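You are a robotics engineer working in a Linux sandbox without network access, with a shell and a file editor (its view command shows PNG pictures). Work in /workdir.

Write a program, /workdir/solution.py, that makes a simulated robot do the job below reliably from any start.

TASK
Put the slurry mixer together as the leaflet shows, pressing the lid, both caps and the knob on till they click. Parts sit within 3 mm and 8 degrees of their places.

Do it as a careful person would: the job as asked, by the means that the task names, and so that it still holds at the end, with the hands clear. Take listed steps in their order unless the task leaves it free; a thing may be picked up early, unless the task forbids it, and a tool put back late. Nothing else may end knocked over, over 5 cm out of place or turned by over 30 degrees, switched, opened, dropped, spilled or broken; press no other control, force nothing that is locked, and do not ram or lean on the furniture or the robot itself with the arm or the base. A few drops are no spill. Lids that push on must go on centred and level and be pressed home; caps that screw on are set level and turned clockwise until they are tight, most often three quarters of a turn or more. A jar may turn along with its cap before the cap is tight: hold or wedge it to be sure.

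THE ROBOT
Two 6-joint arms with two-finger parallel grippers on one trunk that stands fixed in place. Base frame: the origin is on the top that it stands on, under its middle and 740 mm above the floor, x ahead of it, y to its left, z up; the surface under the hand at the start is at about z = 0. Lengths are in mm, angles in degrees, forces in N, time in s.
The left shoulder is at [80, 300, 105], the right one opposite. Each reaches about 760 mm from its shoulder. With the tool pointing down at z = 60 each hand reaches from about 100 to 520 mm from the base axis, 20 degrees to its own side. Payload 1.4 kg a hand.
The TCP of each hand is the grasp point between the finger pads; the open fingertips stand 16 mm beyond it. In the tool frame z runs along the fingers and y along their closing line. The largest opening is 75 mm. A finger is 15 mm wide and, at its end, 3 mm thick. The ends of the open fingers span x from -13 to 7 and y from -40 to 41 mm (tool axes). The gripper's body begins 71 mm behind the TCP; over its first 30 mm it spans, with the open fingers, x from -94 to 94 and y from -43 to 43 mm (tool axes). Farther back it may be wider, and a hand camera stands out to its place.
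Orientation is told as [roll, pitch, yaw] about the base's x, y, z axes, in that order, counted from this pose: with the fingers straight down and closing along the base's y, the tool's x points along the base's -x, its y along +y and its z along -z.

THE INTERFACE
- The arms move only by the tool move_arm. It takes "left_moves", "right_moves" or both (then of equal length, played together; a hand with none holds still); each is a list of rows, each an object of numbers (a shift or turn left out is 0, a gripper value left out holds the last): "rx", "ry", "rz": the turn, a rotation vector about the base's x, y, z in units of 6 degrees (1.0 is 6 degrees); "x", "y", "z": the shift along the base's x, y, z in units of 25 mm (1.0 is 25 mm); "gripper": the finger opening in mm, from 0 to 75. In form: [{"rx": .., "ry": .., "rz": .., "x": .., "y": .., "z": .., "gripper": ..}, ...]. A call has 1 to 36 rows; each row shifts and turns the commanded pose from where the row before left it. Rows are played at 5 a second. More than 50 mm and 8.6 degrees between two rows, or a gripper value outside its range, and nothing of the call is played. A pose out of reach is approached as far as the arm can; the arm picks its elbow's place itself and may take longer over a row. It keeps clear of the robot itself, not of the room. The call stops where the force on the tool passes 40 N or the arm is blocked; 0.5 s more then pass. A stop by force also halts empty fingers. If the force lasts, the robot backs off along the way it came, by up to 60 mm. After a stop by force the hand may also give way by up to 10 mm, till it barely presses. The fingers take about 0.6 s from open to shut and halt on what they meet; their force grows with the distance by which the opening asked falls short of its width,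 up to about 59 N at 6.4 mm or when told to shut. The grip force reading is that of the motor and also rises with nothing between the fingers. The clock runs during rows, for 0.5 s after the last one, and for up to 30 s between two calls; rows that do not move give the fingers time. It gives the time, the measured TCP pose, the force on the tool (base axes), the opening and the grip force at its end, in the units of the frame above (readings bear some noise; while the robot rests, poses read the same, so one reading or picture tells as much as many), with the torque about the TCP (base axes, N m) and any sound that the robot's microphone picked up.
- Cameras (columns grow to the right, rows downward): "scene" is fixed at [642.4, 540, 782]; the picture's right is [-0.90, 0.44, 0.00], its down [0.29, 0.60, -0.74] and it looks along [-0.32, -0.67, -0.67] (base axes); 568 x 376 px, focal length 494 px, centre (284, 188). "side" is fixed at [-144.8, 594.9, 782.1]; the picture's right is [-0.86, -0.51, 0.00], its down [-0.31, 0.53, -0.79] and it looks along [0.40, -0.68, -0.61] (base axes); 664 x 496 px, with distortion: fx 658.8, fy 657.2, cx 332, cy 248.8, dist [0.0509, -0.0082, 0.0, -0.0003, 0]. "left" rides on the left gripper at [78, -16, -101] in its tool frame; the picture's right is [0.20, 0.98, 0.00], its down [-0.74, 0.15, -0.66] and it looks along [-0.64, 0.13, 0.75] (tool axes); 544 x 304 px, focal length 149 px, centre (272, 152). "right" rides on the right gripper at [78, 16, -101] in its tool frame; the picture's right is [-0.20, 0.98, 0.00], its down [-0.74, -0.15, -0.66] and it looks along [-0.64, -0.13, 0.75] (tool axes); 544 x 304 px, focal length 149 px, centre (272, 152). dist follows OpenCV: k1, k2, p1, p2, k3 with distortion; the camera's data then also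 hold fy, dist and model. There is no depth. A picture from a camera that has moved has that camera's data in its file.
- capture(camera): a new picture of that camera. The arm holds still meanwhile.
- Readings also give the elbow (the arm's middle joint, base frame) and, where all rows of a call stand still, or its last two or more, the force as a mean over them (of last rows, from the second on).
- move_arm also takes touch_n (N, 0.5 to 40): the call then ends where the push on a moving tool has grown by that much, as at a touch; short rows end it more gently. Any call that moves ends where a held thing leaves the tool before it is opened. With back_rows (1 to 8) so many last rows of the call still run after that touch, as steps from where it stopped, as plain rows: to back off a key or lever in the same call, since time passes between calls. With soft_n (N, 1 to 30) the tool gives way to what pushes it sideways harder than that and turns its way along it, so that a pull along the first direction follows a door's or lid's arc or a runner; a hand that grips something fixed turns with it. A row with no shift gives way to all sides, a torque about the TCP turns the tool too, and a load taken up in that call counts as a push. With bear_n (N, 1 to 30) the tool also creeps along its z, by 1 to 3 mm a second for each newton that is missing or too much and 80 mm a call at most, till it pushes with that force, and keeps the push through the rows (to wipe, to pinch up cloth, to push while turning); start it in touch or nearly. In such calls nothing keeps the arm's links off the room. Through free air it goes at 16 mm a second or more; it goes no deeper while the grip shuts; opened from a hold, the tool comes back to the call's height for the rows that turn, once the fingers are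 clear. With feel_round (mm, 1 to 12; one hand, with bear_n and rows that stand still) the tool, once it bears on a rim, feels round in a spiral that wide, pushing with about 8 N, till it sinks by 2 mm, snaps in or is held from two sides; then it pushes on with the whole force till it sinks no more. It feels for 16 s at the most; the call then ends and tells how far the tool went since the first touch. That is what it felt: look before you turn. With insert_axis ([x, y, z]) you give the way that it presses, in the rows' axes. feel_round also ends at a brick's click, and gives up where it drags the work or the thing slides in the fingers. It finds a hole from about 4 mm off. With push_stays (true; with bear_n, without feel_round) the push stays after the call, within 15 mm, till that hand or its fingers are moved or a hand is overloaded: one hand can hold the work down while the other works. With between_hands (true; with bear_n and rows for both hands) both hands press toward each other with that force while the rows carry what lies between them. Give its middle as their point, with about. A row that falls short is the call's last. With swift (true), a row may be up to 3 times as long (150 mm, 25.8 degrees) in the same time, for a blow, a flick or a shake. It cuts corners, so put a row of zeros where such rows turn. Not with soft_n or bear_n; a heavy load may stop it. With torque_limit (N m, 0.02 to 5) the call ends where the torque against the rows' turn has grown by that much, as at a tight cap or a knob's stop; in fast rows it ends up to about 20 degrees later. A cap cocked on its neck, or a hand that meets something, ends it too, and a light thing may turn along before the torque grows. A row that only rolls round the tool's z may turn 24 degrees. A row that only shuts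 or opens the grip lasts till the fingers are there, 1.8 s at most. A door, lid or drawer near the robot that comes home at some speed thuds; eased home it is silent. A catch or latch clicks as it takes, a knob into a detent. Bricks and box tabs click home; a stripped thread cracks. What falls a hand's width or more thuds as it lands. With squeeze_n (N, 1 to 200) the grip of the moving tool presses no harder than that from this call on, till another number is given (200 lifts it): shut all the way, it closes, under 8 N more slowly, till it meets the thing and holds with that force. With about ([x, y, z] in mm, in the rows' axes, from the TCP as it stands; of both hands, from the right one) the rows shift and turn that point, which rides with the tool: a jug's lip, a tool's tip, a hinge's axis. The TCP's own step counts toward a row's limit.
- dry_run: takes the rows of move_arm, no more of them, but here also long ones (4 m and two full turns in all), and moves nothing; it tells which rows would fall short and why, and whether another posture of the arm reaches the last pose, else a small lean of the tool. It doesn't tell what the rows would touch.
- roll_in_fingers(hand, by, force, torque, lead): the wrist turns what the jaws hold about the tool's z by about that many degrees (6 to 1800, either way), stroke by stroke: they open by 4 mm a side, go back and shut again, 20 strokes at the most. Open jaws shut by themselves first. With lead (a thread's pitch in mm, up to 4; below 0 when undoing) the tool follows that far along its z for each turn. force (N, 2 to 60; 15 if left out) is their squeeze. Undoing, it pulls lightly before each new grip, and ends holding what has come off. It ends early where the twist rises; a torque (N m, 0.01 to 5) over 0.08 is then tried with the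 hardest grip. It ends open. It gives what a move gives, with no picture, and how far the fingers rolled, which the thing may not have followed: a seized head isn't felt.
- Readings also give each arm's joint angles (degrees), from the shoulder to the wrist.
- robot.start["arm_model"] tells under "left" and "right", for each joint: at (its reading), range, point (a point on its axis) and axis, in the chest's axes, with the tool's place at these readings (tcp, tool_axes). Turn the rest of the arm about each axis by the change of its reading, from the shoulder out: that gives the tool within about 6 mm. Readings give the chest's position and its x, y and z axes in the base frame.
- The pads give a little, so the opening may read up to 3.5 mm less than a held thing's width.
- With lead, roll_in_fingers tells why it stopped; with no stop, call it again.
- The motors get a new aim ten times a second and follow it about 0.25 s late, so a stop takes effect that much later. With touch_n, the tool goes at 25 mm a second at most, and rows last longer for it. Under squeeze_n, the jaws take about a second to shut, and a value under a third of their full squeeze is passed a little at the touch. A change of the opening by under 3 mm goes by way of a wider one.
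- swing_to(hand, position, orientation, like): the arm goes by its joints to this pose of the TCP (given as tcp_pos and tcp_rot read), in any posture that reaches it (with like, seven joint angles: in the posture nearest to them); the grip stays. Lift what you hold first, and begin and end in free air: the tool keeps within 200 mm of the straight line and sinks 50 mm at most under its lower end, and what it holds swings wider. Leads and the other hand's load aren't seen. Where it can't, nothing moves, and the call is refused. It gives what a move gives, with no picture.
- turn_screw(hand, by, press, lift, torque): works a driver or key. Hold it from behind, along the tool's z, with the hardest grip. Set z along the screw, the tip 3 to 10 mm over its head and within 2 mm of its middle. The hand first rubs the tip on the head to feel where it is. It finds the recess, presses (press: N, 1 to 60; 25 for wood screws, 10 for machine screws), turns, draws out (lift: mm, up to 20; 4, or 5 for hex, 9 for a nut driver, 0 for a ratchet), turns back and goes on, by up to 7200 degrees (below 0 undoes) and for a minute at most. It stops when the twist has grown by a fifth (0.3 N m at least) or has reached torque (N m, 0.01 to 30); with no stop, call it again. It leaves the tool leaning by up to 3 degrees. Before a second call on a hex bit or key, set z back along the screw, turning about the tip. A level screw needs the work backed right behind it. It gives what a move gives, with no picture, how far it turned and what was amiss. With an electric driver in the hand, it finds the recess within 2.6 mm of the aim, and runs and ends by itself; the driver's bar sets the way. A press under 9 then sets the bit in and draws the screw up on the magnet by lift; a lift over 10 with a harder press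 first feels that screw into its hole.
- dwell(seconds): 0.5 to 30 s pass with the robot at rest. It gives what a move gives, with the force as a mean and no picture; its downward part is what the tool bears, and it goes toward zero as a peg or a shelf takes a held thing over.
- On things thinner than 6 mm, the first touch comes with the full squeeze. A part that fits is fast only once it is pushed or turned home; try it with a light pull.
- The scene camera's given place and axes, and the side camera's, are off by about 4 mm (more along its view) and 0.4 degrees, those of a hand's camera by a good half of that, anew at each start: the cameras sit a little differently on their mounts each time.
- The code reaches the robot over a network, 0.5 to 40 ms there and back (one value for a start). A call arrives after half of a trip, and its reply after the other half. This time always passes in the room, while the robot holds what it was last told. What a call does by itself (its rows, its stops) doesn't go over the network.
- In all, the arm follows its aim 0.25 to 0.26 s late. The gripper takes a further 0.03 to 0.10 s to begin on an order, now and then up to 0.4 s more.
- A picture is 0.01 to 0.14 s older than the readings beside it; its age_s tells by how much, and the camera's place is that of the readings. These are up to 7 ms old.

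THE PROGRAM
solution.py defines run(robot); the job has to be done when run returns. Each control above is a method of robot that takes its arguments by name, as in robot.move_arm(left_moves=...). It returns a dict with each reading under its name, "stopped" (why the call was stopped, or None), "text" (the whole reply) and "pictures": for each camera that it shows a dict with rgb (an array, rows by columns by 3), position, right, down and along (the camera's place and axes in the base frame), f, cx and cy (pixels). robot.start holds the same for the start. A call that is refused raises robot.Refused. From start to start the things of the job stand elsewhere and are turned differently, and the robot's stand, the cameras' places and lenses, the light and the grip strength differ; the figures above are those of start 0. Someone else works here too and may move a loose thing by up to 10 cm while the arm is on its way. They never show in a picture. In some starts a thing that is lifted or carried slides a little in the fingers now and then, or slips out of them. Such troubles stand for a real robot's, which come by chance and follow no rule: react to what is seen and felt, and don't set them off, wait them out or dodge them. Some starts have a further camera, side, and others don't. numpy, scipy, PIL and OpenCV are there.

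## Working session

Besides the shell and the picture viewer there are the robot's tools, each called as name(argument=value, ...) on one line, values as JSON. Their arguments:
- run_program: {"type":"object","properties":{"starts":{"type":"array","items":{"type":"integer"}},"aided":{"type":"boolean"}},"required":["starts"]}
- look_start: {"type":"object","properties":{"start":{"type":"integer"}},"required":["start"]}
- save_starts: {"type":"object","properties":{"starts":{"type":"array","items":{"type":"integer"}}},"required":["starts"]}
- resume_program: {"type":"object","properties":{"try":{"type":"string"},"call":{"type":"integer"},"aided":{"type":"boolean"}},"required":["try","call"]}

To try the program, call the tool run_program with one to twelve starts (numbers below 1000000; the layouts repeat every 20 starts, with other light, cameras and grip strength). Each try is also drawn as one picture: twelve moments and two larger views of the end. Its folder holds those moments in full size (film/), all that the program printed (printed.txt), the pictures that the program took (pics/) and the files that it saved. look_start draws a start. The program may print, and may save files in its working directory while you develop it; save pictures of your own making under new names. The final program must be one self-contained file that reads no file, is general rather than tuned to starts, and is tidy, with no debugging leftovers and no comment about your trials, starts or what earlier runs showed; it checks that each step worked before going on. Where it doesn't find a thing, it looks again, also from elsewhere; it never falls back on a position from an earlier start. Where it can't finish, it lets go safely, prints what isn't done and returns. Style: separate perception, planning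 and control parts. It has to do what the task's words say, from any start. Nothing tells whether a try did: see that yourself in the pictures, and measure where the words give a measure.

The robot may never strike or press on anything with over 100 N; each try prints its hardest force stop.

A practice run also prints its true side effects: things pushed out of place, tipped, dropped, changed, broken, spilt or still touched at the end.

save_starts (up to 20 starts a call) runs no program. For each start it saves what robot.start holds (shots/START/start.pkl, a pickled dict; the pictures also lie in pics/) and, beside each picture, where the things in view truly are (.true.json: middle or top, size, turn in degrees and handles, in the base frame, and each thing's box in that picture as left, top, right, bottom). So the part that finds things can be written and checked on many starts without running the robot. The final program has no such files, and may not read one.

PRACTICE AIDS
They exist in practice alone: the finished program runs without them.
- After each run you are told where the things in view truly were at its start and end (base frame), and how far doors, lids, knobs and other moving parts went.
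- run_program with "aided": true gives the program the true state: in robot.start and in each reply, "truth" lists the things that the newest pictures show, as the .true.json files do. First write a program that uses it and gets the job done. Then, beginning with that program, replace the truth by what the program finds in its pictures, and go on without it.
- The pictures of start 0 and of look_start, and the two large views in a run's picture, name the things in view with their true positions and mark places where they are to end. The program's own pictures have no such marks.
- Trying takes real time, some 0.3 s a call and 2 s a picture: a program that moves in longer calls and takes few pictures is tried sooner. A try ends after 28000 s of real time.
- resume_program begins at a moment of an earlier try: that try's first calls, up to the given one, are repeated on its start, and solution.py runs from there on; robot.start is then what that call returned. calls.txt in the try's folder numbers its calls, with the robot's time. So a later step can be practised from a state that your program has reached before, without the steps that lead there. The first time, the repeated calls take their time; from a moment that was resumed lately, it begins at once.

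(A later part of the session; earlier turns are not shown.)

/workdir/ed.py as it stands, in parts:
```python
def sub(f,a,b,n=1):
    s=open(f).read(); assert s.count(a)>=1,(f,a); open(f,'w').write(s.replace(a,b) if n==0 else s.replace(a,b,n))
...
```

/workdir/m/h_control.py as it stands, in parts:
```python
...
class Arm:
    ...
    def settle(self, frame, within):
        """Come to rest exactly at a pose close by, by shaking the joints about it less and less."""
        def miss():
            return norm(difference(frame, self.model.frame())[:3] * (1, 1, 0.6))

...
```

```bash
cd /workdir && ls m && wc -l m/* && grep -n "def fetch" -A75 m/i_job.py
```

```text
a_geom.py
b_shapes.py
c_build.py
d_view.py
e_find.py
f_scene.py
g_plan.py
h_control.py
i_job.py
z_dev.py
   128 m/a_geom.py
   221 m/b_shapes.py
   196 m/c_build.py
   319 m/d_view.py
   164 m/e_find.py
   217 m/f_scene.py
   304 m/g_plan.py
   164 m/h_control.py
   490 m/i_job.py
    73 m/z_dev.py
  2276 total
145:    def fetch(self, part, moves, attempt):
146-        """Pick a part up for one of these moves, and return that move."""
147-        scene, hand, arm = self.scene, self.hand, self.scene.right
148-        width, lifts = part.kind.waist.width, np.array([HOVER, 30, 15, 0])
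149-        move = self.approach(part, moves, lifts, attempt)
150-        for stage in (lifts[1:3], lifts[3:]):
151-            views = scene.look(arm)
152-            scene.check_jug(views)
153-            there = scene.confirm(views, part) or scene.hidden(views[0], part)
154-            _snap(views, [part])
155-            if not there:
156-                raise Lost("it is not where it was")
157-            if ease(Space(scene, arm, ignore=[part]), part.frame() @ move.hold, lifts, -3) < -99:
158-                raise Setback("it has to be grasped another way")
159-            frames = hover(arm, part.frame() @ move.hold, stage)
160-            hand.slide(frames, 3 * len(stage))
161-            _note('down', difference(frames[-1], arm.frame()))
162-            if not hand.settle(frames[-1], 1.5 * len(stage)):
163-                raise Lost("something is in the hand's way")
164-        if not self.grips(part):
165-            raise Lost("the fingers did not close on it")
166-        _note('grip', float(arm.opening))
167-        self.home, local = part.place(), inverse(arm.frame()) @ part.frame()
168-        middle = apply(local, (*part.kind.waist.at, part.kind.waist.low + 6))
169-        scene.grasped = shifted(local, (0, -middle[1], 0))
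170-        scene.hold(part, scene.grasped)
171-        self.withdraw()
172-        views = scene.look(arm)
173-        if scene.refit_hold(views) < 0.08 and not scene.hidden(views[0], part):
174-            hand.slide(hover(arm, frames[-1], lifts[1:]), 4, free=False)
175-            self.lose(part)
176-            raise Lost("it is not in the fingers")
177-        _snap(views, [part])
178-        return move
179-
180-    def lose(self, part):
181-        part.put(*self.home).fallen = part.kind in TUMBLES
182-
183-    def carry(self, part, step, moves):
184-        """Take the held part to above the place of the first move that works, or else back to where it was."""
185-        scene, arm = self.scene, self.scene.right
186-        moves = moves + [Move(0, inverse(part.local()), Thing(part.kind).put(*self.home).frame(), False)]
187-        for move in moves:
188-            frame = hover(arm, move.place @ move.hold, heights_of(scene, step)[1] if move.final else HOVER)
189-            if self.travel(self.hand, arm.kinematics.within(arm.joints_for(frame), 3)):
190-                return move
191-        raise Setback("there is no way to carry it")
192-
193-    def set_down(self, part, place):
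194-        """Put the held part on the table, or the shaft back in its stand."""
195-        scene, arm = self.scene, self.scene.right
196-        scene.refit_hold(scene.look(arm))
197-        frame = place @ inverse(part.local())
198-        frames = hover(arm, frame, [30, 5 - SHAFT_FOOT if part.kind is SHAFT else 8])
199-        self.hand.slide(frames)
200-        if part.kind is SHAFT:
201-            self.hand.settle(frames[-1], 0.7)
202-        self.hand.slide(hover(arm, frame, -3), 1.5, free=False)
203-        if part.kind is SHAFT and part.position[2] > place[2, 3] + 8:
204-            raise Setback("it does not go into its stand")
205-        resting = upright(part.position * (1, 1, 0), yaw_of(part.frame())), LOOSE
206-        self.hand.grip(part.kind.waist.width + SPREAD)
207-        part.put(*(self.home if part.kind is SHAFT else resting))
208-        self.withdraw()
209-        if part.fallen:
210-            self.look_for(part)
211-
212-    # Fitting
213-
214-    def line_up(self, part, gate):
215-        """Bring the held part to just over a gate, correcting by sight until it is centred."""
216-        scene, hand = self.scene, self.hand
217-        for height in (8, 3, 3, 3):
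218-            goal = aim_at(scene, part, gate, gate.touch + height)
219-            if norm(difference(goal, scene.right.frame())) > 3:
220-                hand.slide(goal, 4)
```

```bash
cd /workdir && sed -n 1,144p m/i_job.py
```

```text
# ======================================================================
# Control: the job
# ======================================================================

PARKED = np.array([0, -20, 95, 70, 90, 0.0])
# Postures, well above all things, from which the hands' cameras together see the whole work area.
TOUR = {
    "left": [(20, -5, 88, 84, 90, -60), (35, 20, 58, 84, 100, -90), (52, 5, 76, 80, 100, -100),
             (50, 28, 52, 70, 80, -30), (58, 20, 58, 84, 90, 40), (45, -5, 88, 84, 90, 0)],
    "right": [(-10, -5, 88, 84, 90, 0), (-20, -5, 88, 84, 90, -110), (-20, 20, 58, 84, 100, -70),
              (5, 33, 41, 84, 85, -90), (20, -5, 88, 84, 100, -112), (25, -20, 100, 78, 90, -40),
              (10, 20, 58, 84, 90, 10), (35, 25, 52, 84, 80, -30), (58, -5, 88, 84, 95, -20),
              (50, 28, 52, 70, 90, 60), (35, 33, 41, 84, 100, 105), (55, 10, 70, 84, 80, 112),
              (25, -5, 88, 84, 80, 112)]}
TRIES = 14      # for each step


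class Job:
    def __init__(self, robot):
        self.scene = Scene(robot)
        self.hand, self.eye = Arm(robot, self.scene.right), Arm(robot, self.scene.left)
        self.random = np.random.default_rng(0)
        self.home = None            # where the part of the present step was last taken from
        self.holds = {}             # for each part on the mixer, the hand's pose in its frame when it was let go
        self.done = []

    # Getting about

    def travel(self, arm, goal, opening=None, stops=()):
        """Go to a posture through free air, and tell whether there was a way.

        On its way to the stops of a grasp, the hand looks for the jug before it goes below the rim.
        """
        for path in itertools.islice(Space(self.scene, arm.model, opening and [opening]).paths(goal), 3):
            if arm.allows(path, stops):
                pause = np.flatnonzero(arm.model.pose_at(path)[:, 2, 3] > JUG.height + 25).max(initial=0)
                if len(stops) and 0 < pause < len(path) - 3:
                    arm.glide(path[:pause + 1], opening=opening)
                    self.scene.check_jug(self.scene.look(arm.model))
                    path = path[pause:]
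                arm.glide(path, opening=opening)
                arm.model.drift.value = np.zeros(6)
                return True
        _note('no way', arm.side, goal.round())
        return False

    @staticmethod
    def parked(arm):
        return abs(arm.model.q - PARKED).max() < 3

    def park(self, arm):
        if not (self.parked(arm) or self.travel(arm, PARKED)):
            raise Setback(f"the {arm.side} arm finds no free way back")

    def withdraw(self):
        """Lift the right hand, and what it holds, clear of the table, the shaft or the mixer."""
        scene, arm = self.scene, self.scene.right
        frame, part = arm.frame(), scene.held()
        bottom = part.extent()[:, 2].min() if part else frame[2, 3] - FINGER[0, 0]
        lift = min(HOVER, 2 * HOVER - bottom)
        for tall in sorted(scene.things, key=lambda thing: thing.kind is JUG):
            if tall is not part and norm((frame[:3, 3] - tall.position)[:2]) < {SHAFT: 25, JUG: 60}.get(tall.kind, 0):
                lift = max(t.extent()[:, 2].max() for t in scene.things if t.rests_on(tall)) + 18 - bottom
        frames = hover(arm, frame, np.linspace(0, lift, 7)[1:])
        frames = frames[np.minimum.accumulate(arm.kinematics.room(arm.joints_for(frames)) > 1.5)]
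        if lift > 2 and len(frames):
            self.hand.slide(frames, 7)

    # Looking

    @staticmethod
    def roam(arm, q):
        """Go about as far as a posture high above all things."""
        with suppress(Setback):
            arm.glide(np.linspace(arm.model.q, q, 20), opening=0)

    def tour(self, arms, varied):
        """Pictures of the work area from all round."""
        views = []
        for arm in arms:
            for q in TOUR[arm.side]:
                self.roam(arm, q + varied * self.random.uniform(-1, 1, 6) * (9, 0, 0, 0, 8, 3))
                views.append(self.scene.picture(arm.model))
            self.roam(arm, PARKED)
        return views

    def survey(self):
        for arm in (self.eye, self.hand):
            with suppress(Setback):
                arm.slide(hand_pose((*arm.model.frame()[:2, 3], 235), 0, 24), 22)
            self.roam(arm, PARKED)
        for attempt in range(3):
            missing = self.scene.take_stock(self.tour((self.eye, self.hand), attempt > 0))
            if not missing:
                return
        raise Stuck("not found: " + ", ".join(kind.name for kind in missing))

    def look_for(self, part):
        """Look round until both the part and the jug are found again."""
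        self.park(self.eye)
        self.park(self.hand)
        free = [self.eye] if self.scene.held() else [self.hand, self.eye]
        for attempt in range(3):
            gone = self.scene.update(self.tour(free[:attempt + 1], attempt > 0), part)
            if part not in gone and self.scene.the(JUG) not in gone:
                return
        raise Stuck("not found: " + ", ".join(thing.kind.name for thing in gone))

    def post_eye(self, points, hand_poses):
        """Bring the left camera to where it sees these points while the right hand takes those poses."""
        scene, arm = self.scene, self.scene.right
        postures = arm.joints_for(hand_poses)
        space = Space(scene, scene.left, other_at=np.r_[[arm.q], postures[arm.kinematics.room(postures) > 0]])
        across = bearing(points.mean(0) - (arm.frame() @ arm.mount)[:3, 3])
        screens = [(hand_shape(arm.opening), hand_poses[0])] + [(t.shape, t.frame()) for t in scene.mixer()]
        if not any(self.travel(self.eye, q) for q in viewpoints(space, points, across, screens, self.random)[:6]):
            raise Setback("the left hand finds no place to watch from")

    def watch(self):
        views = self.scene.look(self.scene.left, self.scene.right)
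        self.scene.watch(views)
        return views

    # Taking and carrying

    def approach(self, part, moves, lifts, attempt):
        """Bring the open hand over a part for the best move that the robot allows, and return that move."""
        arm, barred = self.scene.right, []
        inward = max(6 - 2 * attempt, 0) * unit(arm.kinematics.foot - part.position)
        for move in sorted(moves, key=lambda move: attempt / 2 * self.random.normal() - move.score):
            frames = hover(arm, part.frame() @ move.hold, lifts)
            way = arm.joints_for(np.r_[frames, shifted(frames[-1:], inward)])
            if len(barred) < 25 and all(abs(way[-1] - q).max() > 5 for q in barred):
                _note('grasp', part.kind.name, float(move.score), move.final, 'tilt', round(-np.degrees(np.arcsin((part.frame() @ move.hold)[2, 0]))), way[-1].round(), arm.joints_for(move.place @ move.hold).round())
                if self.travel(self.hand, way[0], part.kind.waist.width + SPREAD, way):
                    return move
                barred.append(way[-1])
        raise Setback("there is no way to grasp it")

    def grips(self, part):
        """Shut the fingers, and tell whether they have the part between them."""
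        widths = [part.kind.waist.width, part.kind.height] if part.fallen else [part.kind.waist.width]
        return min(widths) - 4 < self.hand.grip(0) < max(widths) + 2
```

```bash
cd /workdir && sed -n 212,490p m/i_job.py
```

```text
    # Fitting

    def line_up(self, part, gate):
        """Bring the held part to just over a gate, correcting by sight until it is centred."""
        scene, hand = self.scene, self.hand
        for height in (8, 3, 3, 3):
            goal = aim_at(scene, part, gate, gate.touch + height)
            if norm(difference(goal, scene.right.frame())) > 3:
                hand.slide(goal, 4)
            if height == 3:
                hand.settle(goal, 0.7)
            self.watch()
            _note('lined', offset_from(scene, part, gate), 'miss', difference(goal, hand.model.frame()))
            if height == 3 and norm(offset_from(scene, part, gate)[:2]) < 1.0:
                return

    def thread(self, part, gate):
        scene, hand = self.scene, self.hand
        for _ in range(3):
            self.line_up(part, gate)
            hand.slide(aim_at(scene, part, gate, gate.through - 5), 1.5, free=False)
            _note('in', offset_from(scene, part, gate), hand.reply['right_ft_force'])
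            if part.kind is SHAFT and offset_from(scene, part, gate)[2] < gate.through - gate.touch - 3.5:
                raise Setback("it went down beside its socket")
            self.watch()
            _note('seen', offset_from(scene, part, gate), _truth(part.kind.name))
            *aside, above = offset_from(scene, part, gate)
            if hand.clicks or (above < -0.4 * (gate.touch - gate.through) and norm(aside) < 5):
                return
            hand.slide(raised(scene.right.frame(), 8 - above), 3, free=False)
        raise Setback("it does not go on")

    def press(self, part, point, strokes, clicks):
        """Press down on a point of a part, harder and harder, until so many clicks have been heard.

        The knob gets light, short strokes. A hard one levers the shaft cap off, and under
        a lasting load on the crank the beaters creep round the shaft.
        """
        hand, q = self.hand, self.scene.right.q
        bear, rise = (hand.jab, 1.5) if part.kind is KNOB else (hand.push, 6)
        for force in 8 + rise * np.arange(strokes):
            if hand.clicks < clicks:
                bear(q, point, -force * UP)
                _note('press', force, hand.reply['right_ft_force'], hand.clicks)
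        if part.kind is not KNOB:
            hand.push(hand.model.q, point, 0 * UP)

    def return_to(self, part):
        """Get ready to touch a part of the mixer again, and return the pose in which to hold it."""
        if self.parked(self.eye):
            waist = pose((*part.kind.waist.at, 0))
            for hold in waist @ turned([0, 15, -15, 35, -35, 60, -60]) @ inverse(waist) @ self.holds[part]:
                if self.travel(self.hand, self.scene.right.joints_for(raised(part.frame() @ hold, 35))):
                    self.holds[part] = hold
                    break
            else:
                raise Setback("there is no way back to it")
            self.post_eye(part.position + np.outer([-10, 10, 30], UP), (part.frame() @ hold)[None])
        self.watch()
        return part.frame() @ self.holds[part]

    def press_from_above(self, part):
        """Press on a part that has been let go, with the fingertips on its top, and tell whether it clicked."""
        hand, frame, before = self.hand, self.return_to(part), self.hand.clicks
        top = apply(part.frame(), part.kind.height * UP)
        tip = min(apply(frame, [(x, 0, FINGER[0, 0]) for x in FINGER[0, 1:3]]), key=lambda point: point[2])
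        frame = shifted(frame, top - tip)
        hand.slide(raised(frame, 20))
        hand.grip(20 if part.kind is LID else 2)
        hand.slide(raised(frame, 10), 4)
        hand.settle(raised(frame, 10), 1.0)
        hand.slide(raised(frame, -3), 1.5, free=False)
        self.press(part, top, 5, before + 1)
        self.withdraw()
        return hand.clicks > before

    def refasten(self, step):
        """If something was heard to spring loose and not to click again, press the last parts home once more."""
        hand = self.hand
        for part, its_step in list(zip(self.holds, STEPS))[-2:]:
            if its_step.clicks and hand.clicks - hand.pops < step.clicks:
                self.park(self.eye)
                self.press_from_above(part)
                self.park(self.eye)
        hand.clicks, hand.pops = int(step.clicks), 0

    def turn_crank(self, within, *regard):
        """With the crank or its knob in the fingers, turn the shaft by what is seen to be amiss."""
        scene, shaft = self.scene, self.scene.the(SHAFT)
        for _ in range(3):
            scene.gauge(self.watch())
            amiss, axis = crank_amiss(scene, *regard), pose(scene.the(CRANK).position)
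            _note(' held amiss', regard, float(amiss), _yaws(scene))
            if abs(amiss) < within:
                return
            turns = axis @ turned(np.linspace(0, amiss, 5)[1:]) @ inverse(axis)
            self.hand.slide(turns @ scene.right.frame(), 1.5, free=False)
            shaft.origin = shaft.origin @ turned(amiss)

    def point_crank(self, part, within):
        """Turn the shaft by its crank or by the knob, until the crank stays over the jug's handle.

        The crank has play on the shaft. If the beaters are askew, it goes as far as they need and then comes back.
        """
        scene, hand, opening = self.scene, self.hand, part.kind.waist.width + SPREAD
        self.post_eye(works_of(scene), self.return_to(part)[None])
        for attempt in range(5):
            scene.gauge(self.watch())
            _note('amiss', float(crank_amiss(scene)), _yaws(scene))
            askew = attempt < 2 and abs(crank_amiss(scene, 1)) > (2 + attempt) * within
            if abs(crank_amiss(scene)) < within + 0.3 * attempt and not askew:
                return
            frame = part.frame() @ self.holds[part]
            hand.slide(raised(frame, [25, 0]), 3, opening)
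            hand.settle(frame, 1.0)
            hand.grip(0)
            if askew:
                self.turn_crank(within, 1)
            self.turn_crank(within / 2)
            hand.grip(opening)
            self.withdraw()
        raise Setback("the crank does not stay over the handle")

    def fit(self, part, step):
        """Put the held part on the mixer, and let go of it there."""
        scene, hand, arm = self.scene, self.hand, self.scene.right
        views = scene.look(arm)
        scene.refit_hold(views)
        scene.watch(views)
        seat, lowest = seat_of(scene, step)[:3, 3], heights_of(scene, step)[0]
        first = step.gates[0]
        mouth = apply(scene.the(first.host).frame(), (*first.at, first.touch))
        at_mouth = aim_at(scene, part, first, first.touch)
        self.post_eye(np.linspace(mouth + 20 * UP, seat - 10 * UP, 5),
                      raised(at_mouth, np.linspace(0, seat[2] + lowest - mouth[2] - 10, 3)))
        views = scene.look(scene.left, arm)
        scene.refit_hold(views)
        scene.watch(views)
        hand.clicks = 0
        for gate in step.gates:
            self.thread(part, gate)
        if step.clicks:
            self.press(part, part.position, 4, 1)
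        if lowest:
            hand.slide(aim_at(scene, part, first, step.seat[2] + lowest), 4, free=False)
        self.let_go(part, step)

    def let_go(self, part, step):
        host = self.scene.the(step.host)
        turn = yaw_of(inverse(host.frame()) @ part.frame())
        if step.host is SHAFT and part.kind.period:
            turn -= wrap(turn, 90)
        self.holds[part] = inverse(part.local())
        part.put(upright(step.seat, turn), step.play, host)
        self.hand.grip(part.kind.waist.width + 0.7 * SPREAD)
        self.withdraw()

    def inspect(self, part, slack):
        """Make sure by sight that a part sits, if need be from other sides. Thin wires may take several views."""
        scores = 0
        for attempt in range(4):
            if attempt or self.parked(self.eye):
                self.post_eye(part.position + np.outer([-10, 10, 30], UP), self.scene.right.frame()[None])
            scores = self.scene.heights(self.watch(), part) + scores * (part.kind is BEATER)
            if scores.argmax() <= slack and scores.max() > (0.75 if part.kind is BEATER else 1.2) * FAINT:
                return True
        return False

    # The steps

    def regroup(self, part, step, lost):
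        """After a setback, get clear and, if something is lost, find out where things are."""
        scene, width = self.scene, part.kind.waist.width
        if part is not scene.held():
            self.hand.grip(np.clip(scene.right.opening, width, width + SPREAD) + 4)
        elif step.clicks and self.hand.clicks:
            self.let_go(part, step)
        elif not self.grips(part):
            seat, lost = seat_of(scene, step), True
            if norm((part.position - seat[:3, 3])[:2]) > 6:
                self.lose(part)
            else:
                self.let_go(part, step)
        self.withdraw()
        self.park(self.eye)
        if lost:
            self.look_for(part)

    def keep_trying(self, act, part, step):
        """Repeat an act until it tells that it is done, regrouping after each setback."""
        setback, self.hand.clicks, self.scene.alarms = None, 0, 0
        for attempt in range(TRIES):
            try:
                if setback:
                    self.regroup(part, step, isinstance(setback, Lost) or attempt % 3 == 0)
                setback = None
                if act(part, step, attempt):
                    return
            except Setback as trouble:
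                print(f"Setback with the {part.kind.name}: {trouble}")
                _note('SETBACK', trouble)
                setback = trouble
        raise Stuck(f"the {part.kind.name} could not be put in its place")

    def put_aside(self, part, step, attempt):
        def moves():
            return [move for move in moves_for(self.scene, part, step) if not move.final]

        if part is not self.scene.held():
            self.fetch(part, moves(), attempt)
        self.set_down(part, self.carry(part, step, moves()).place)
        return True

    def put_on(self, part, step, attempt):
        scene, final = self.scene, attempt % 2 == 1
        if part.fallen:
            moves = [] if part is scene.held() else [self.fetch(part, turns_for(scene, part, self.random), attempt)]
            self.set_down(part, self.carry(part, step, moves).place)
            return False
        if part is not scene.held() and part not in scene.mixer():
            final = self.fetch(part, moves_for(scene, part, step, 16 + 8 * attempt), attempt).final
        if part is scene.held():
            move = self.carry(part, step, sorted(moves_for(scene, part, step), key=lambda m: m.final != final))
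            if not move.final:
                self.set_down(part, move.place)
                return False
            self.fit(part, step)
        if not (self.hand.clicks or self.inspect(part, 10 if step.clicks else 3)):
            self.lose(part)
            raise Lost("it is not on its seat")
        if step.clicks and not (self.hand.clicks or self.press_from_above(part)):
            part.put(raised(part.frame(), 2), IN_HAND)
            raise Lost("it did not click")
        self.refasten(step)
        if part.kind in (CRANK, KNOB):
            self.point_crank(part, 1.5 if part.kind is KNOB else 8)
        _note('placed', part.kind.name, _truth(part.kind.name), _truth('jug'))
        self.park(self.eye)
        return not self.hand.pops

    def assemble(self):
        scene = self.scene
        if not scene.things:  # DEV
            self.survey()
            _save(self)
        if not self.done:  # DEV
            for part, step in [(t, s) for t in scene.things for s in STEPS[1:] if t.kind is s.kind]:
                if hemmed_in(scene, part):
                    self.keep_trying(self.put_aside, part, step)
        for step in STEPS[len(self.done):]:
            _save(self)
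            part = next(t for t in scene.things if t.kind is step.kind and t not in scene.mixer())
            self.keep_trying(self.put_on, part, step)
            self.done.append(step)

    def clear_away(self):
        """Put down what is still held, and take both hands out of the way."""
        part = self.scene.held()
        if part:
            self.withdraw()
            self.park(self.eye)
            self.keep_trying(self.put_aside, part, next(step for step in STEPS if step.kind is part.kind))
        if not self.parked(self.hand):
            self.withdraw()
        self.park(self.eye)
        self.park(self.hand)


def run(robot):
    job = _restore(robot) or Job(robot)
    try:
        job.assemble()
        print("The mixer is put together.")
    except (Setback, Stuck, robot.Refused) as trouble:
        print(f"Stopped: {trouble}. Not put on: " + ", ".join(step.kind.name for step in STEPS[len(job.done):]))
    try:
        job.clear_away()
    except (Setback, Stuck, robot.Refused) as trouble:
        print(f"The hands could not be put away: {trouble}")
```

```bash
cd /workdir && cat m/h_control.py m/g_plan.py
```

```text
# ======================================================================
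# Control: moving an arm whose joints stick
# ======================================================================

SQUEEZE = 40        # N


class Arm:
    """Drives one arm along paths of joint angles.

    A joint only moves once its command leads it by a band of about a degree. The driver
    keeps track of the command, learns the bands and leads each joint by its own.
    """

    ROWS = 36
    ROW_KEYS = ("x", "y", "z", "rx", "ry", "rz")
    ROW_UNITS = np.array([25, 25, 25, 6, 6, 6.0])
    MIDDLE = np.array([0, -0.15, -0.1, 0, 0, 0])    # the lead at which a joint is pushed neither way
    SHAKE = np.array([1.1, 1, -1, 1, 1, 1])     # shoulder against elbow, so that the hand hardly moves
    STIFFNESS = np.array([80, 80, 80, 10, 10, 10]) * 1000.0     # N mm per radian

    def __init__(self, robot, model):
        self.robot, self.model, self.side = robot, model, model.side
        self.kinematics = model.kinematics
        self.aim = self.kinematics.forward(model.q)
        self.band = np.array([0.5, 1.2, 1.1, 1.15, 1.15, 0.85])
        self.middle = self.MIDDLE
        self.reply = robot.start
        self.clicks = self.pops = 0     # heard as parts snap home, and as they spring loose

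    @property
    def command(self):
        return self.kinematics.backward(self.aim)

    def _bands(self, q):
        bands = np.zeros(np.shape(q)) + self.band
        bands[..., 1] *= 0.48 + 0.39 * abs(self.kinematics.loads(q)[..., 0])
        return bands

    def _poses(self, commands):
        return self.kinematics.forward(self.kinematics.within(commands, 0.7))

    def _rows(self, commands):
        """Rows that lead through these commands, rounded as the robot does, and the aim after each."""
        aim, rows, aims = self.aim, [], []
        for goal in self._poses(commands):
            pieces = int(max(norm(difference(aim, goal).reshape(2, 3), axis=1) / (45, 8))) + 1
            for left in range(pieces, 0, -1):
                step = difference(aim, goal) / left
                step = np.r_[step[:3].round(1), step[3:].round(2)]
                aim = pose(aim[:3, 3] + step[:3], rot(step[3:]) @ aim[:3, :3])
                rows.append(dict(zip(self.ROW_KEYS, (step / self.ROW_UNITS).tolist())))
                aims.append(aim)
        return rows, aims

    def play(self, commands, opening=None, **options):
        rows, aims = self._rows(commands)
        if opening is not None:
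            rows[0]["gripper"] = float(opening)
        for first in range(0, len(rows), self.ROWS):
            part = rows[first:first + self.ROWS]
            try:
                self.reply = self.robot.move_arm(**{self.side + "_moves": part}, **options)
            except self.robot.Refused as refusal:
                raise Setback(str(refusal)) from refusal
            self.model.read(self.reply)
            self.aim = aims[first + len(part) - 1]
            heard = " ".join(re.findall("heard:.*", self.reply["text"]))
            self.clicks += heard.count("snap") + heard.count("click")
            self.pops += heard.count("pop")
            if self.reply["stopped"] or "out of reach" in self.reply["text"]:
                self.aim = self.kinematics.forward(self.model.q)
                raise Lost(self.reply["stopped"]) if self.reply["stopped"] else Setback("the arm fell short")

    def _learn(self, short):
        """Allow for a lasting miss. Beyond a small bias of the joints, it shows that the aim has slipped."""
        wanted = self.middle + short
        self.middle = wanted.clip(-0.5, 0.5)
        self.aim = self.kinematics.forward(self.command - wanted + self.middle)

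    def allows(self, path, stops=()):
        """Whether the robot itself would let the arm take this path, and then settle at these postures."""
        picks = path[np.linspace(0, len(path) - 1, min(len(path), 26)).round().astype(int)]
        commands = list(picks[1:] + np.sign(np.diff(picks, axis=0)) * self._bands(picks[1:]))
        commands += [q + swing * self.SHAKE * self._bands(q) for q in stops for swing in (-1.6, 1.6)]
        poses = np.r_[[self.aim], self._poses(commands + self.middle)]
        rows = [dict(zip(self.ROW_KEYS, step))
                for step in (difference(poses[:-1], poses[1:]) / self.ROW_UNITS).tolist()]
        try:
            return "fall short" not in self.robot.dry_run(**{self.side + "_moves": rows})["text"]
        except self.robot.Refused:
            return False

    def glide(self, path, pace=22.0, opening=None, free=True):
        """Follow a path from where the arm is, by pace mm a row at most, gently at both ends."""
        path = np.array([self.model.q, *path])
        steps = difference(*(self.kinematics.forward(part) for part in (path[:-1], path[1:])))
        lengths = np.max([norm(steps[:, :3], axis=1), 4 * norm(steps[:, 3:], axis=1),
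                          2 * abs(np.diff(path, axis=0)).max(1)], 0)
        way = np.r_[0, np.cumsum(lengths + 1e-9)]
        count = int(way[-1] / pace) + 5
        speeds = np.min([np.arange(1, count + 1) / 3, np.arange(count, 0, -1) / 5, np.ones(count)], 0)
        marks = np.r_[0, np.cumsum(speeds)] / speeds.sum() * way[-1]
        goals = np.array([np.interp(marks, way, joint) for joint in path.T]).T
        leads = np.clip(np.diff(goals, axis=0) / speeds[:, None] * speeds.sum() / 0.25, -1, 1)
        commands = list(goals[1:] + self.middle + leads * self._bands(goals[1:]))
        self.play(commands + commands[-1:] * 3 + [path[-1] + self.middle], opening)
        short = free * (path[-1] - self.model.q)
        if free and norm(difference(self.model.pose_at(path[-1]), self.model.frame())[:3]) > 25:
            self.play([self.model.q + self.middle])
            raise Lost(f"the {self.side} hand was held up")
        if np.any(abs(short) > 0.5 + self.band):
            _note('RESYNC', self.side, short, self.model.q.round())
            self.middle = self.MIDDLE
            self.aim = self.kinematics.forward(self.model.q + self.middle)
            self.glide(path[-1:], 4, free=False)
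        else:
            short = short.clip(-0.8, 0.8) * (abs(path[-1] - path[0]) > 1.5) * (abs(leads[-1]) == 1)
            self._learn(0.2 * short)
            self.band += 0.12 * short * leads[-1]

    def slide(self, frames, pace=6.0, opening=None, free=True):
        """Move the hand in straight lines through these poses."""
        frames = [self.model.frame(), *np.reshape(frames, (-1, 4, 4))]
        poses = np.concatenate([between(a, b, np.linspace(0, 1, 9)[1:]) for a, b in zip(frames, frames[1:])])
        path = self.model.joints_for(poses)
        if self.kinematics.room(path).min() < -3 or self.kinematics.room(path[-1]) < 0:
            raise Setback("the way is out of the arm's reach")
        self.glide(self.kinematics.within(path, 0.7), pace, opening, free)

    def settle(self, frame, within):
        """Come to rest exactly at a pose close by, by shaking the joints about it less and less."""
        def miss():
            return norm(difference(frame, self.model.frame())[:3] * (1, 1, 0.6))

        q = self.model.joints_for(frame)
        swings = np.linspace(1.6, 0.45, 32) * (-1) ** (np.arange(32) // 2)
        for _ in range(3):
            if within < miss() < 9:
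                self.play(q + self.middle + np.outer([0, *swings, 0], self.SHAKE * self._bands(q)))
                self._learn(0.5 * np.clip(q - self.model.q, -1, 1))
                _note('  settle', difference(frame, self.model.frame()))
        return miss() < within + 2

    def _bearing_on(self, q, point, force):
        return q + self.middle + np.degrees(self.kinematics.levers(q, point) @ force / self.STIFFNESS)

    def push(self, q, point, force):
        """Bear on what the hand meets at posture q, with a force at this point."""
        goal = self._bearing_on(q, point, force)
        self.play([*np.linspace(self.command, goal, 7)[1:], *[goal] * 3])

    def jab(self, q, point, force):
        """The same for a moment only, after which the hand draws back a little."""
        goal = self._bearing_on(q, point, force)
        back = self.model.joints_for(shifted(self.model.pose_at(q), -1.5 * unit(force)))
        rest, lead = back + self.middle, np.clip((back - q) / 0.1, -1, 1) * self._bands(q)
        self.play([*np.linspace(self.command, goal, 4)[1:], goal, goal, *[rest + lead] * 3, rest])

    def grip(self, opening, force=SQUEEZE):
        self.play([self.command] * 4, opening, squeeze_n=force)
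        return self.model.opening


# ======================================================================
# Planning: free space and paths
# ======================================================================

CLUTTER = 50.0      # how high other things beside the parts may be


def gap_to_bar(points, start, end):
    bar = (end - start)[..., None, :]
    points = points - start[..., None, :]
    share = (np.sum(points * bar, -1) / np.sum(bar * bar, -1)).clip(0, 1)
    return norm(points - share[..., None] * bar, axis=-1)


def arm_balls(arm, q, tool_balls):
    """Centres and radii of balls that fill the hand (these first) and the arm, for a stack of postures."""
    links = arm.links(q)
    _, shoulder, elbow, fore, wrist, _ = arm.kinematics.points
    centres = np.concatenate([apply(arm.pose_at(q), tool_balls[:, :3]),
                              apply(links[:, 3], [wrist + (58, 0, 0)]),
                              apply(links[:, 2], np.linspace(fore, elbow + (50, 0, 60), 5)),
                              apply(links[:, 1], np.linspace(elbow, shoulder, 6))], 1)
    return centres, np.r_[tool_balls[:, 3], [42.0] * 12]


class Space:
    """The room that an arm has, with the things and the other arm where they now are."""

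    def __init__(self, scene, arm, openings=(), ignore=(), other_at=None):
        self.arm, self.fence, self.yard = arm, scene.fence, scene.yard()
        other = scene.other(arm)
        self.hand = np.unique(np.concatenate([hand_balls(opening, arm.mount[:3, 3])
                                              for opening in openings or [arm.opening]]), axis=0)
        self.berth = 20.0 if other_at is None else 40.0
        things = [t for t in scene.things if t not in ignore]
        self.obstacles = [(t.shape, inverse(t.frame())) for t in things if t.parent is not arm]
        loads = [np.pad(apply(t.local(), t.shape.samples[::3, :3]), ((0, 0), (0, 1)))
                 for t in things if t.parent is arm]
        self.balls = np.concatenate([self.hand, *loads])
        other_at = other.q[None] if other_at is None else other_at
        centres, radii = arm_balls(other, other_at, hand_balls(other.opening, other.mount[:3, 3]))
        self.other = centres.reshape(-1, 3), np.tile(radii, len(other_at))

    def _from_own_arm(self, centres):
        """A lenient measure, since the robot's dry run has the last word on this."""
        hand, foot = centres[:, :len(self.hand)], self.arm.kinematics.foot
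        gaps = np.minimum(gap_to_bar(hand, centres[:, -1], centres[:, -6]) - 42,
                          gap_to_bar(hand, foot, foot + 110 * UP) - 48)
        return (gaps - self.hand[:, 3] + 8 * (self.hand[:, 0] > 20)).min(1) / 2

    def _from_robot(self, centres, radii):
        gaps = (MAST.distance(centres) - radii).min(1) - 4
        for k in np.flatnonzero(cdist(centres[:, 0], self.other[0]).min(1) < 330):
            apart = cdist(centres[k], self.other[0]) - radii[:, None] - self.other[1]
            gaps[k] = min(gaps[k], apart.min() - self.berth)
        return gaps

    def _from_things(self, centres, radii):
        z = centres[..., 2]
        outside = (centres[..., :2] @ self.yard[:, :2].T + self.yard[:, 2]).max(-1)
        gaps = [(centres - (self.fence, 0, 0)) @ LEAFLET_LEAN[:, 2], np.where(radii > 5, z, 2 * z + 25),
                np.maximum(z - CLUTTER, 65 - outside)]
        gaps += [shape.distance(apply(into, centres)) for shape, into in self.obstacles]
        return (np.min(gaps, 0) - radii).min(1)

    def clearance(self, q):
        """Distance to the nearest thing, for a stack of postures; -99 where the arm cannot go at all."""
        result = np.full(len(q), -99.0)
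        able = self.arm.kinematics.room(q) > 2.5
        if able.any():
            centres, radii = arm_balls(self.arm, q[able], self.balls)
            gaps = np.minimum(self._from_things(centres[:, :-6], radii[:-6]), self._from_own_arm(centres))
            result[able] = np.where(self._from_robot(centres, radii) > 0, gaps, -99)
        return result

    def slack(self, path, margin):
        """By how much a path keeps more than the margin, which shrinks toward ends that are near things."""
        gaps = self.clearance(path)
        tips = self.arm.pose_at(path)[:, :3, 3]
        needs = [max(gaps[end], 0) - 2 + 0.15 * norm(tips - tips[end], axis=1) for end in (0, -1)]
        leaving = np.minimum.accumulate(gaps < 0) & (norm(tips - tips[0], axis=1) < 25)
        return np.min(gaps - np.minimum(np.min(needs, 0), margin), where=~leaving, initial=99)

    def paths(self, goal):
        """Free paths from where the arm is, the shortest first."""
        if self.clearance(goal[None])[0] < -2:
            return
        random, start = np.random.default_rng(0), self.arm.q
        lift = np.array([0, -0.25, -1, 0, 0, 0])
        routes = [[start, goal]]
        for a, b in itertools.product((0, 8, 16, 28, 42, 60), repeat=2):
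            routes.append([start, start + a * lift, goal + b * lift, goal])
        for _ in range(120):
            vias = [end + random.uniform(0, 60) * lift + random.normal(size=6) * (8, 10, 6, 12, 12, 25)
                    for end in (start, goal)]
            routes.append([start, *self.arm.kinematics.within(vias, 4), goal])
        routes.sort(key=lambda route: norm(np.diff(route, axis=0), axis=1).sum())
        for margin, route in itertools.product((28, 14), routes):
            legs = [np.linspace(a, b, int(norm((b - a) * (1, 1, 1, 0.7, 0.6, 0.4)) / 2) + 2)
                    for a, b in zip(route, route[1:])]
            path = np.concatenate(legs)
            if self.slack(np.r_[path[::5], path[-1:]], margin) > 0 and self.slack(path, margin) > 0:
                yield path


# ======================================================================
# Planning: seats, grasps and viewpoints
# ======================================================================

SPREAD = 16.0                           # how much wider than a part the fingers open to take it
HOVER = 50.0                            # how far above a grasp the hand comes in
LOWEST_GRIP = 95.0                      # how low the fingertips go into the jug beside the shaft
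AT_EASE = 25.0                          # the rating of a hand pose with room all round
YAWS = np.arange(0, 360, 7.5)

# hold: the hand's pose in the part's frame. place: the part's pose where it is taken, its seat if final.
Move = namedtuple("Move", "score hold place final")


def seat_of(scene, step):
    """Where a part is to end, turned as the leaflet shows it."""
    host, yaw = scene.the(step.host).frame(), yaw_of(scene.the(JUG).frame())
    if step.host is SHAFT:
        yaw += wrap(yaw_of(host) - yaw, 90)
    return upright(apply(host, step.seat), yaw)


def heights_of(scene, step):
    """How far above its seat a part is let go, and how far above it it has to come in."""
    seat, gate = seat_of(scene, step)[2, 3], step.gates[0]
    lowest = max(LOWEST_GRIP - step.kind.waist.low - 2.5 - seat, 0)
    highest = max(scene.the(gate.host).position[2] + gate.touch, JUG.height - SHAFT_FOOT) + 28 - seat
    return lowest, highest


def aim_at(scene, part, gate, height):
    """The hand's pose that has the held part on a gate's axis at this height."""
    host = scene.the(gate.host).frame()
    if part.kind is LID:
        host = pose(apply(host, height * UP) - height * UP, scene.the(JUG).frame()[:3, :3])
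    turn = yaw_of(inverse(host) @ part.frame())
    if part.kind.period:
        turn -= wrap(turn, 360 if part.kind is LID else 90)
    return host @ upright((*gate.at, height), turn) @ inverse(part.local())


def offset_from(scene, part, gate):
    """Where the held part's leading end is, from the gate's mouth."""
    end = SHAFT_FOOT * (part.kind is SHAFT)
    seen = inverse(scene.the(gate.host).frame()) @ part.frame()
    return apply(seen, end * UP) - (*gate.at, gate.touch + end)


def crank_amiss(scene, regard=0.15):
    """The turn that brings the crank in line with the jug's handle; with a regard of one, the beaters instead."""
    crank = yaw_of(scene.the(CRANK).frame())
    lag = np.mean([wrap(yaw_of(thing.frame()) - crank, 90) for thing in scene.things if thing.kind is BEATER])
    return wrap(yaw_of(scene.the(JUG).frame()) - crank) - regard * np.clip(lag, -10, 10)


def works_of(scene):
    """Points that have to be in view to tell how the beaters and the crank are turned."""
    rings = {BEATER: ring(34, 10), CRANK: ring(11, 22) + (*CRANK_PIN, 0)}
    return np.concatenate([apply(thing.frame(), rings[thing.kind]) for thing in scene.things if thing.kind in rings])


def hover(arm, frames, lift):
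    """Hand poses lifted straight up, but curving outward where the arm's own shoulder is in the way."""
    out = (frames[..., :3, 3] - arm.kinematics.foot) * (1, 1, 0)
    cramped = np.clip((150 - norm(out, axis=-1, keepdims=True)) / 60, 0, 1)
    lift = np.asarray(lift, float)[..., None]
    return shifted(frames, lift * UP + unit(out) * cramped * lift ** 2 / HOVER)


def grasps_of(kind, lens):
    """Hand poses in a part's frame, and how good each is in itself."""
    yaws, tilts = (a.ravel() for a in np.meshgrid(YAWS, np.arange(-35, 56, 5)))
    frames = hand_pose((*kind.waist.at, 0), yaws, tilts) @ pose(-PAD)
    tips = apply(frames, [(FINGER[0, 1], 0, 16), (FINGER[0, 2], 0, 16)])[..., 2].min(1)
    frames = raised(frames, kind.waist.low + 2.5 - tips)
    keep = {SHAFT: yaws % 90 == 0, BEATER: abs(yaws % 90 - 45) <= 15}.get(kind, True)
    for spread in (6, SPREAD):
        balls = hand_balls(kind.waist.width + spread, lens)
        keep = keep & ((kind.shape.distance(apply(frames, balls[:, :3])) - balls[:, 3]).min(1) > 0)
    return frames[keep], -0.15 * abs(tilts[keep] - 25)


def ease(space, frames, lifts, least=1.0):
    """How comfortably the hand can stand at each of these poses and at some heights above them."""
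    stack, arm, scores = frames.reshape(-1, 4, 4), space.arm, []
    _, distinct, index = np.unique(stack.round(2) + 0.0, axis=0, return_index=True, return_inverse=True)
    for lift in lifts:
        q = arm.joints_for(hover(arm, stack[distinct], lift))
        gap, room = space.clearance(q), np.minimum(arm.kinematics.room(q), (q[:, 2] - Kinematics.STRETCHED) / 2)
        strain = abs(q[:, 4:] - (90, 0)) @ (0.06, 0.02)
        strain += (12 - gap).clip(0) ** 2 / 4 + 15 * (1 - np.sqrt(room.clip(0, 14) / 14))
        scores.append(np.where((gap > least) & (room > least + 1.5), AT_EASE - strain, -np.inf))
    return np.min(scores, 0)[index].reshape(frames.shape[:-2])


def free_spots(scene, part):
    """Handy places on the table where the part can be put down, the best first."""
    spots = np.array([(a + b) / 2 for a, b in itertools.combinations_with_replacement(scene.homes, 2)])
    gaps = np.min([t.shape.distance(apply(inverse(t.frame()), spots + 15 * UP))
                   for t in scene.things if t is not part], 0)
    gaps = gaps - norm(part.shape.samples[:, :2] - part.kind.waist.at, axis=1).max()
    merit = gaps.clip(max=35) - 0.15 * abs(norm(spots - scene.right.kinematics.foot, axis=1) - 280)
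    return [spots[k] for k in np.argsort(-merit) if gaps[k] > 8]


def hemmed_in(scene, part):
    """Whether the hand has much less room to take a part once the shaft stands in the jug."""
    space = Space(scene, scene.right, [part.kind.waist.width + SPREAD], [part])
    frames = part.frame() @ grasps_of(part.kind, scene.right.mount[:3, 3])[0]
    now = ease(space, frames, (0, HOVER / 2, HOVER)).max()
    space.obstacles.append((SHAFT.shape, inverse(seat_of(scene, STEPS[0]))))
    return ease(space, frames, (0, HOVER / 2, HOVER)).max() < now - 3


def moves_for(scene, part, step, detour=16):
    """Ways to hold a part and take it on, the best first.

    It goes to its seat where one hold suits both places. Otherwise it is first put down
    on a free spot, turned the right way, to be taken anew from there; that costs `detour`.
    """
    arm, seat = scene.right, seat_of(scene, step)
    openings = [part.kind.waist.width + spread for spread in (-2, SPREAD)]
    space = Space(scene, arm, openings, [part])
    astride = step.gates[0].host is SHAFT and part.kind.waist.at == AXIS     # the shaft passes between the fingers
    at_seat = Space(scene, arm, openings, [part, scene.the(SHAFT)]) if astride else space
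    lowest, highest = heights_of(scene, step)
    seats = seat @ turned(YAWS[YAWS % (part.kind.period or 7.5) == 0])
    grasps, merit = grasps_of(part.kind, arm.mount[:3, 3])
    seating = ease(at_seat, seats @ grasps[:, None], (lowest + 8, highest))
    onward = merit + seating.max(1)
    if part.parent is arm:
        holds, taking = inverse(part.local())[None], np.zeros(1)
        seating = ease(at_seat, seats @ holds[:, None], (lowest + 8, highest - 20), -1)
    else:
        holds, taking = grasps, merit + ease(space, part.frame() @ grasps, (0, HOVER / 2, HOVER))
    options = [(seats, seating, True)]
    for spot in free_spots(scene, part)[:2] if part.kind is not SHAFT else ():
        places = upright(spot, YAWS) @ inverse(pose((*part.kind.waist.at, 0)))
        taking_again = ease(space, places @ grasps[:, None], (0, HOVER))
        putting = taking_again if holds is grasps else ease(space, places @ holds[:, None], (0, HOVER))
        options.append((places, putting + (taking_again + onward[:, None]).max(0) - 2 * AT_EASE - detour, False))
    moves = []
    for places, scores, final in options:
        moves += [Move(score, hold, places[k], final)
                  for score, hold, k in zip(taking + scores.max(1), holds, scores.argmax(1)) if score > -99]
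    return sorted(moves, key=lambda move: -move.score)


def turns_for(scene, part, random):
    """Ways to take a tumbled part and put it down more upright, or else where that is easier to do."""
    def hands(at, yaws):
        return hand_pose(at, yaws[:, None], np.array([-30, -12, 5, 25, 45])) @ pose(-PAD)

    arm, frame, waist = scene.right, part.frame(), part.kind.waist
    space = Space(scene, arm, [waist.width + spread for spread in (-2, SPREAD)], [part])
    middle = np.maximum(apply(frame, max((waist.low + waist.high) / 2, 10) * UP), (-np.inf, -np.inf, 11.5))
    takes = hands(middle, YAWS if lean_of(frame) > 150 else bearing(frame[:3, 2]) + np.arange(0, 360, 90))
    sites = np.concatenate([hands(arm.kinematics.foot + reach * heading(way) + middle * UP, way + YAWS[:21:2] - 75)
                            for reach in range(200, 350, 20) for way in range(-30, 100, 10)])
    cramped = -(arm.joints_for(sites)[..., 1] + 20).clip(max=0)
    comfort = ease(space, sites, (0, HOVER)) - cramped + random.normal(size=cramped.shape)
    moves = []
    for take, taking in zip(takes, ease(space, takes, (0, HOVER / 2, HOVER))):
        for before, after in ((0, -1), (-1, 0), (1, 1), (2, 2), (3, 3)):
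            hold = inverse(frame) @ take[before]
            ahead, _, up = (hands(UP, np.zeros(1))[0, after] @ inverse(hold))[:3, 2]
            next_take = after if up > 0.7 else 0 if ahead > 0 else -1
            best = np.argmax(comfort[:, after] + comfort[:, next_take].clip(-10))
            place, by_its_ends = part.shape.grounded(sites[best, after] @ inverse(hold)), abs(hold[2, 1])
            score = taking[before] + comfort[best, after] + lean_of(frame) - lean_of(place) - 20 * by_its_ends
            moves.append(Move(score, hold, place, False))
    return [move for move in moves if move.score > -20]


def viewpoints(space, points, across, screens, random):
    """Postures from which the hand's camera sees these points well, the best first.

    The view is wanted across the given bearing, and past the screens: shapes with their poses.
    """
    arm, count = space.arm, 18000
    toward, dip, far = random.uniform((0, 15, 150), (360, 45, 340), (count, 3)).T
    eyes = points.mean(0) + far[:, None] * (np.outer(heading(dip)[:, 1], UP) - heading(toward) * heading(dip)[:, :1])
    frames = hand_pose(eyes, toward + random.uniform(-65, 65, count), random.uniform(-5, 45, count))
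    frames = frames @ pose(-arm.mount[:3, 3])
    seen = apply(inverse(frames @ arm.mount), points)
    right, down = np.moveaxis(seen[..., :2] / seen[..., 2:].clip(1), -1, 0)
    shown = np.all((abs(right) < 1.45) & (abs(down) < 0.85) & (down < 0.9 * abs(right) - 0.4), 1)
    q = arm.joints_for(frames)
    cost = far / 170 + 0.002 * abs(q - arm.q).max(1) + 0.01 * abs(abs(wrap(toward - across, 180)) - 75)
    picks = np.flatnonzero(shown & (arm.kinematics.room(q) > 6) & (frames[:, 2, 3] > 85))
    batches = np.array_split(picks[np.argsort(cost[picks])], 12)
    free = (k for batch in batches for k in batch[space.clearance(q[batch]) > 25])
    picks = np.fromiter(itertools.islice(free, 40), int)
    for k, (shape, frame) in itertools.product(picks, screens):
        into = inverse(frame)
        cost[k] += shape.hides(apply(into, points + 12 * unit(eyes[k] - points)), apply(into, eyes[k]), 4).mean()
    return q[picks[np.argsort(cost[picks])]]
```

```bash
cd /workdir && cat > /tmp/e1.py <<'EOF'
import sys; sys.path.insert(0,'/workdir')
from ed import *
sub('m/h_control.py','def settle(self, frame, within):','def settle(self, frame, within, leeway=2):')
sub('m/h_control.py','return miss() < within + 2','return miss() < within + leeway')
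sub('m/i_job.py','if not hand.settle(frames[-1], 1.5 * len(stage)):','if not hand.settle(frames[-1], 1.5 * len(stage), min(2 + attempt / 2, 6)):')
EOF
cat ed.py; python3 /tmp/e1.py; grep -n "leeway\|attempt / 2, 6" m/*.py; python3 fb.py; wc solution.py; cat fb.py
```

```text
def sub(f,a,b,n=1):
    s=open(f).read(); assert s.count(a)>=1,(f,a); open(f,'w').write(s.replace(a,b) if n==0 else s.replace(a,b,n))
def between_(f,a,b,new):
    s=open(f).read(); i=s.index(a); j=s.index(b,i) if b else len(s); open(f,'w').write(s[:i]+new+s[j:])
m/h_control.py:131:    def settle(self, frame, within, leeway=2):
m/h_control.py:143:        return miss() < within + leeway
m/i_job.py:162:            if not hand.settle(frames[-1], 1.5 * len(stage), min(2 + attempt / 2, 6)):
2171 lines; long: []
unused: []
  2170  12803 106693 solution.py
import sys,glob,re,ast
d=sys.argv[1] if len(sys.argv)>1 else 'm'
src=''.join(open(f).read() for f in sorted(glob.glob(f'/workdir/{d}/[a-y]_*.py')))
out=[];ded=None
for l in src.split('\n'):
    ind=len(l)-len(l.lstrip())
    if ded is not None:
        if l.strip() and ind<=ded: ded=None
        else: l=l[4:]
    if l.rstrip().endswith('# DEV'):
        ded=ind; continue
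    if re.match(r'\s*_(note|snap|save)\(',l): continue
    out.append(l.replace('_restore(robot) or ','').replace('STEPS[len(self.done):]','STEPS'))
src='\n'.join(out).rstrip()+'\n'
assert not re.search(r'\b_(note|snap|save|truth|restore)\b|DEV|truth',src)
compile(src,'s','exec')
open('/workdir/solution.py','w').write(src)
print(len(src.split('\n')),'lines; long:',[i+1 for i,l in enumerate(src.split('\n')) if len(l)>120])
# names defined but never used
t=ast.parse(src)
defs=[n.name for n in ast.walk(t) if isinstance(n,(ast.FunctionDef,ast.ClassDef))]+[x.id for n in t.body if isinstance(n,ast.Assign) for g in n.targets for x in ast.walk(g) if isinstance(x,ast.Name)]
print('unused:',[n for n in defs if len(re.findall(r'\b'+n+r'\b',src))<2])
```

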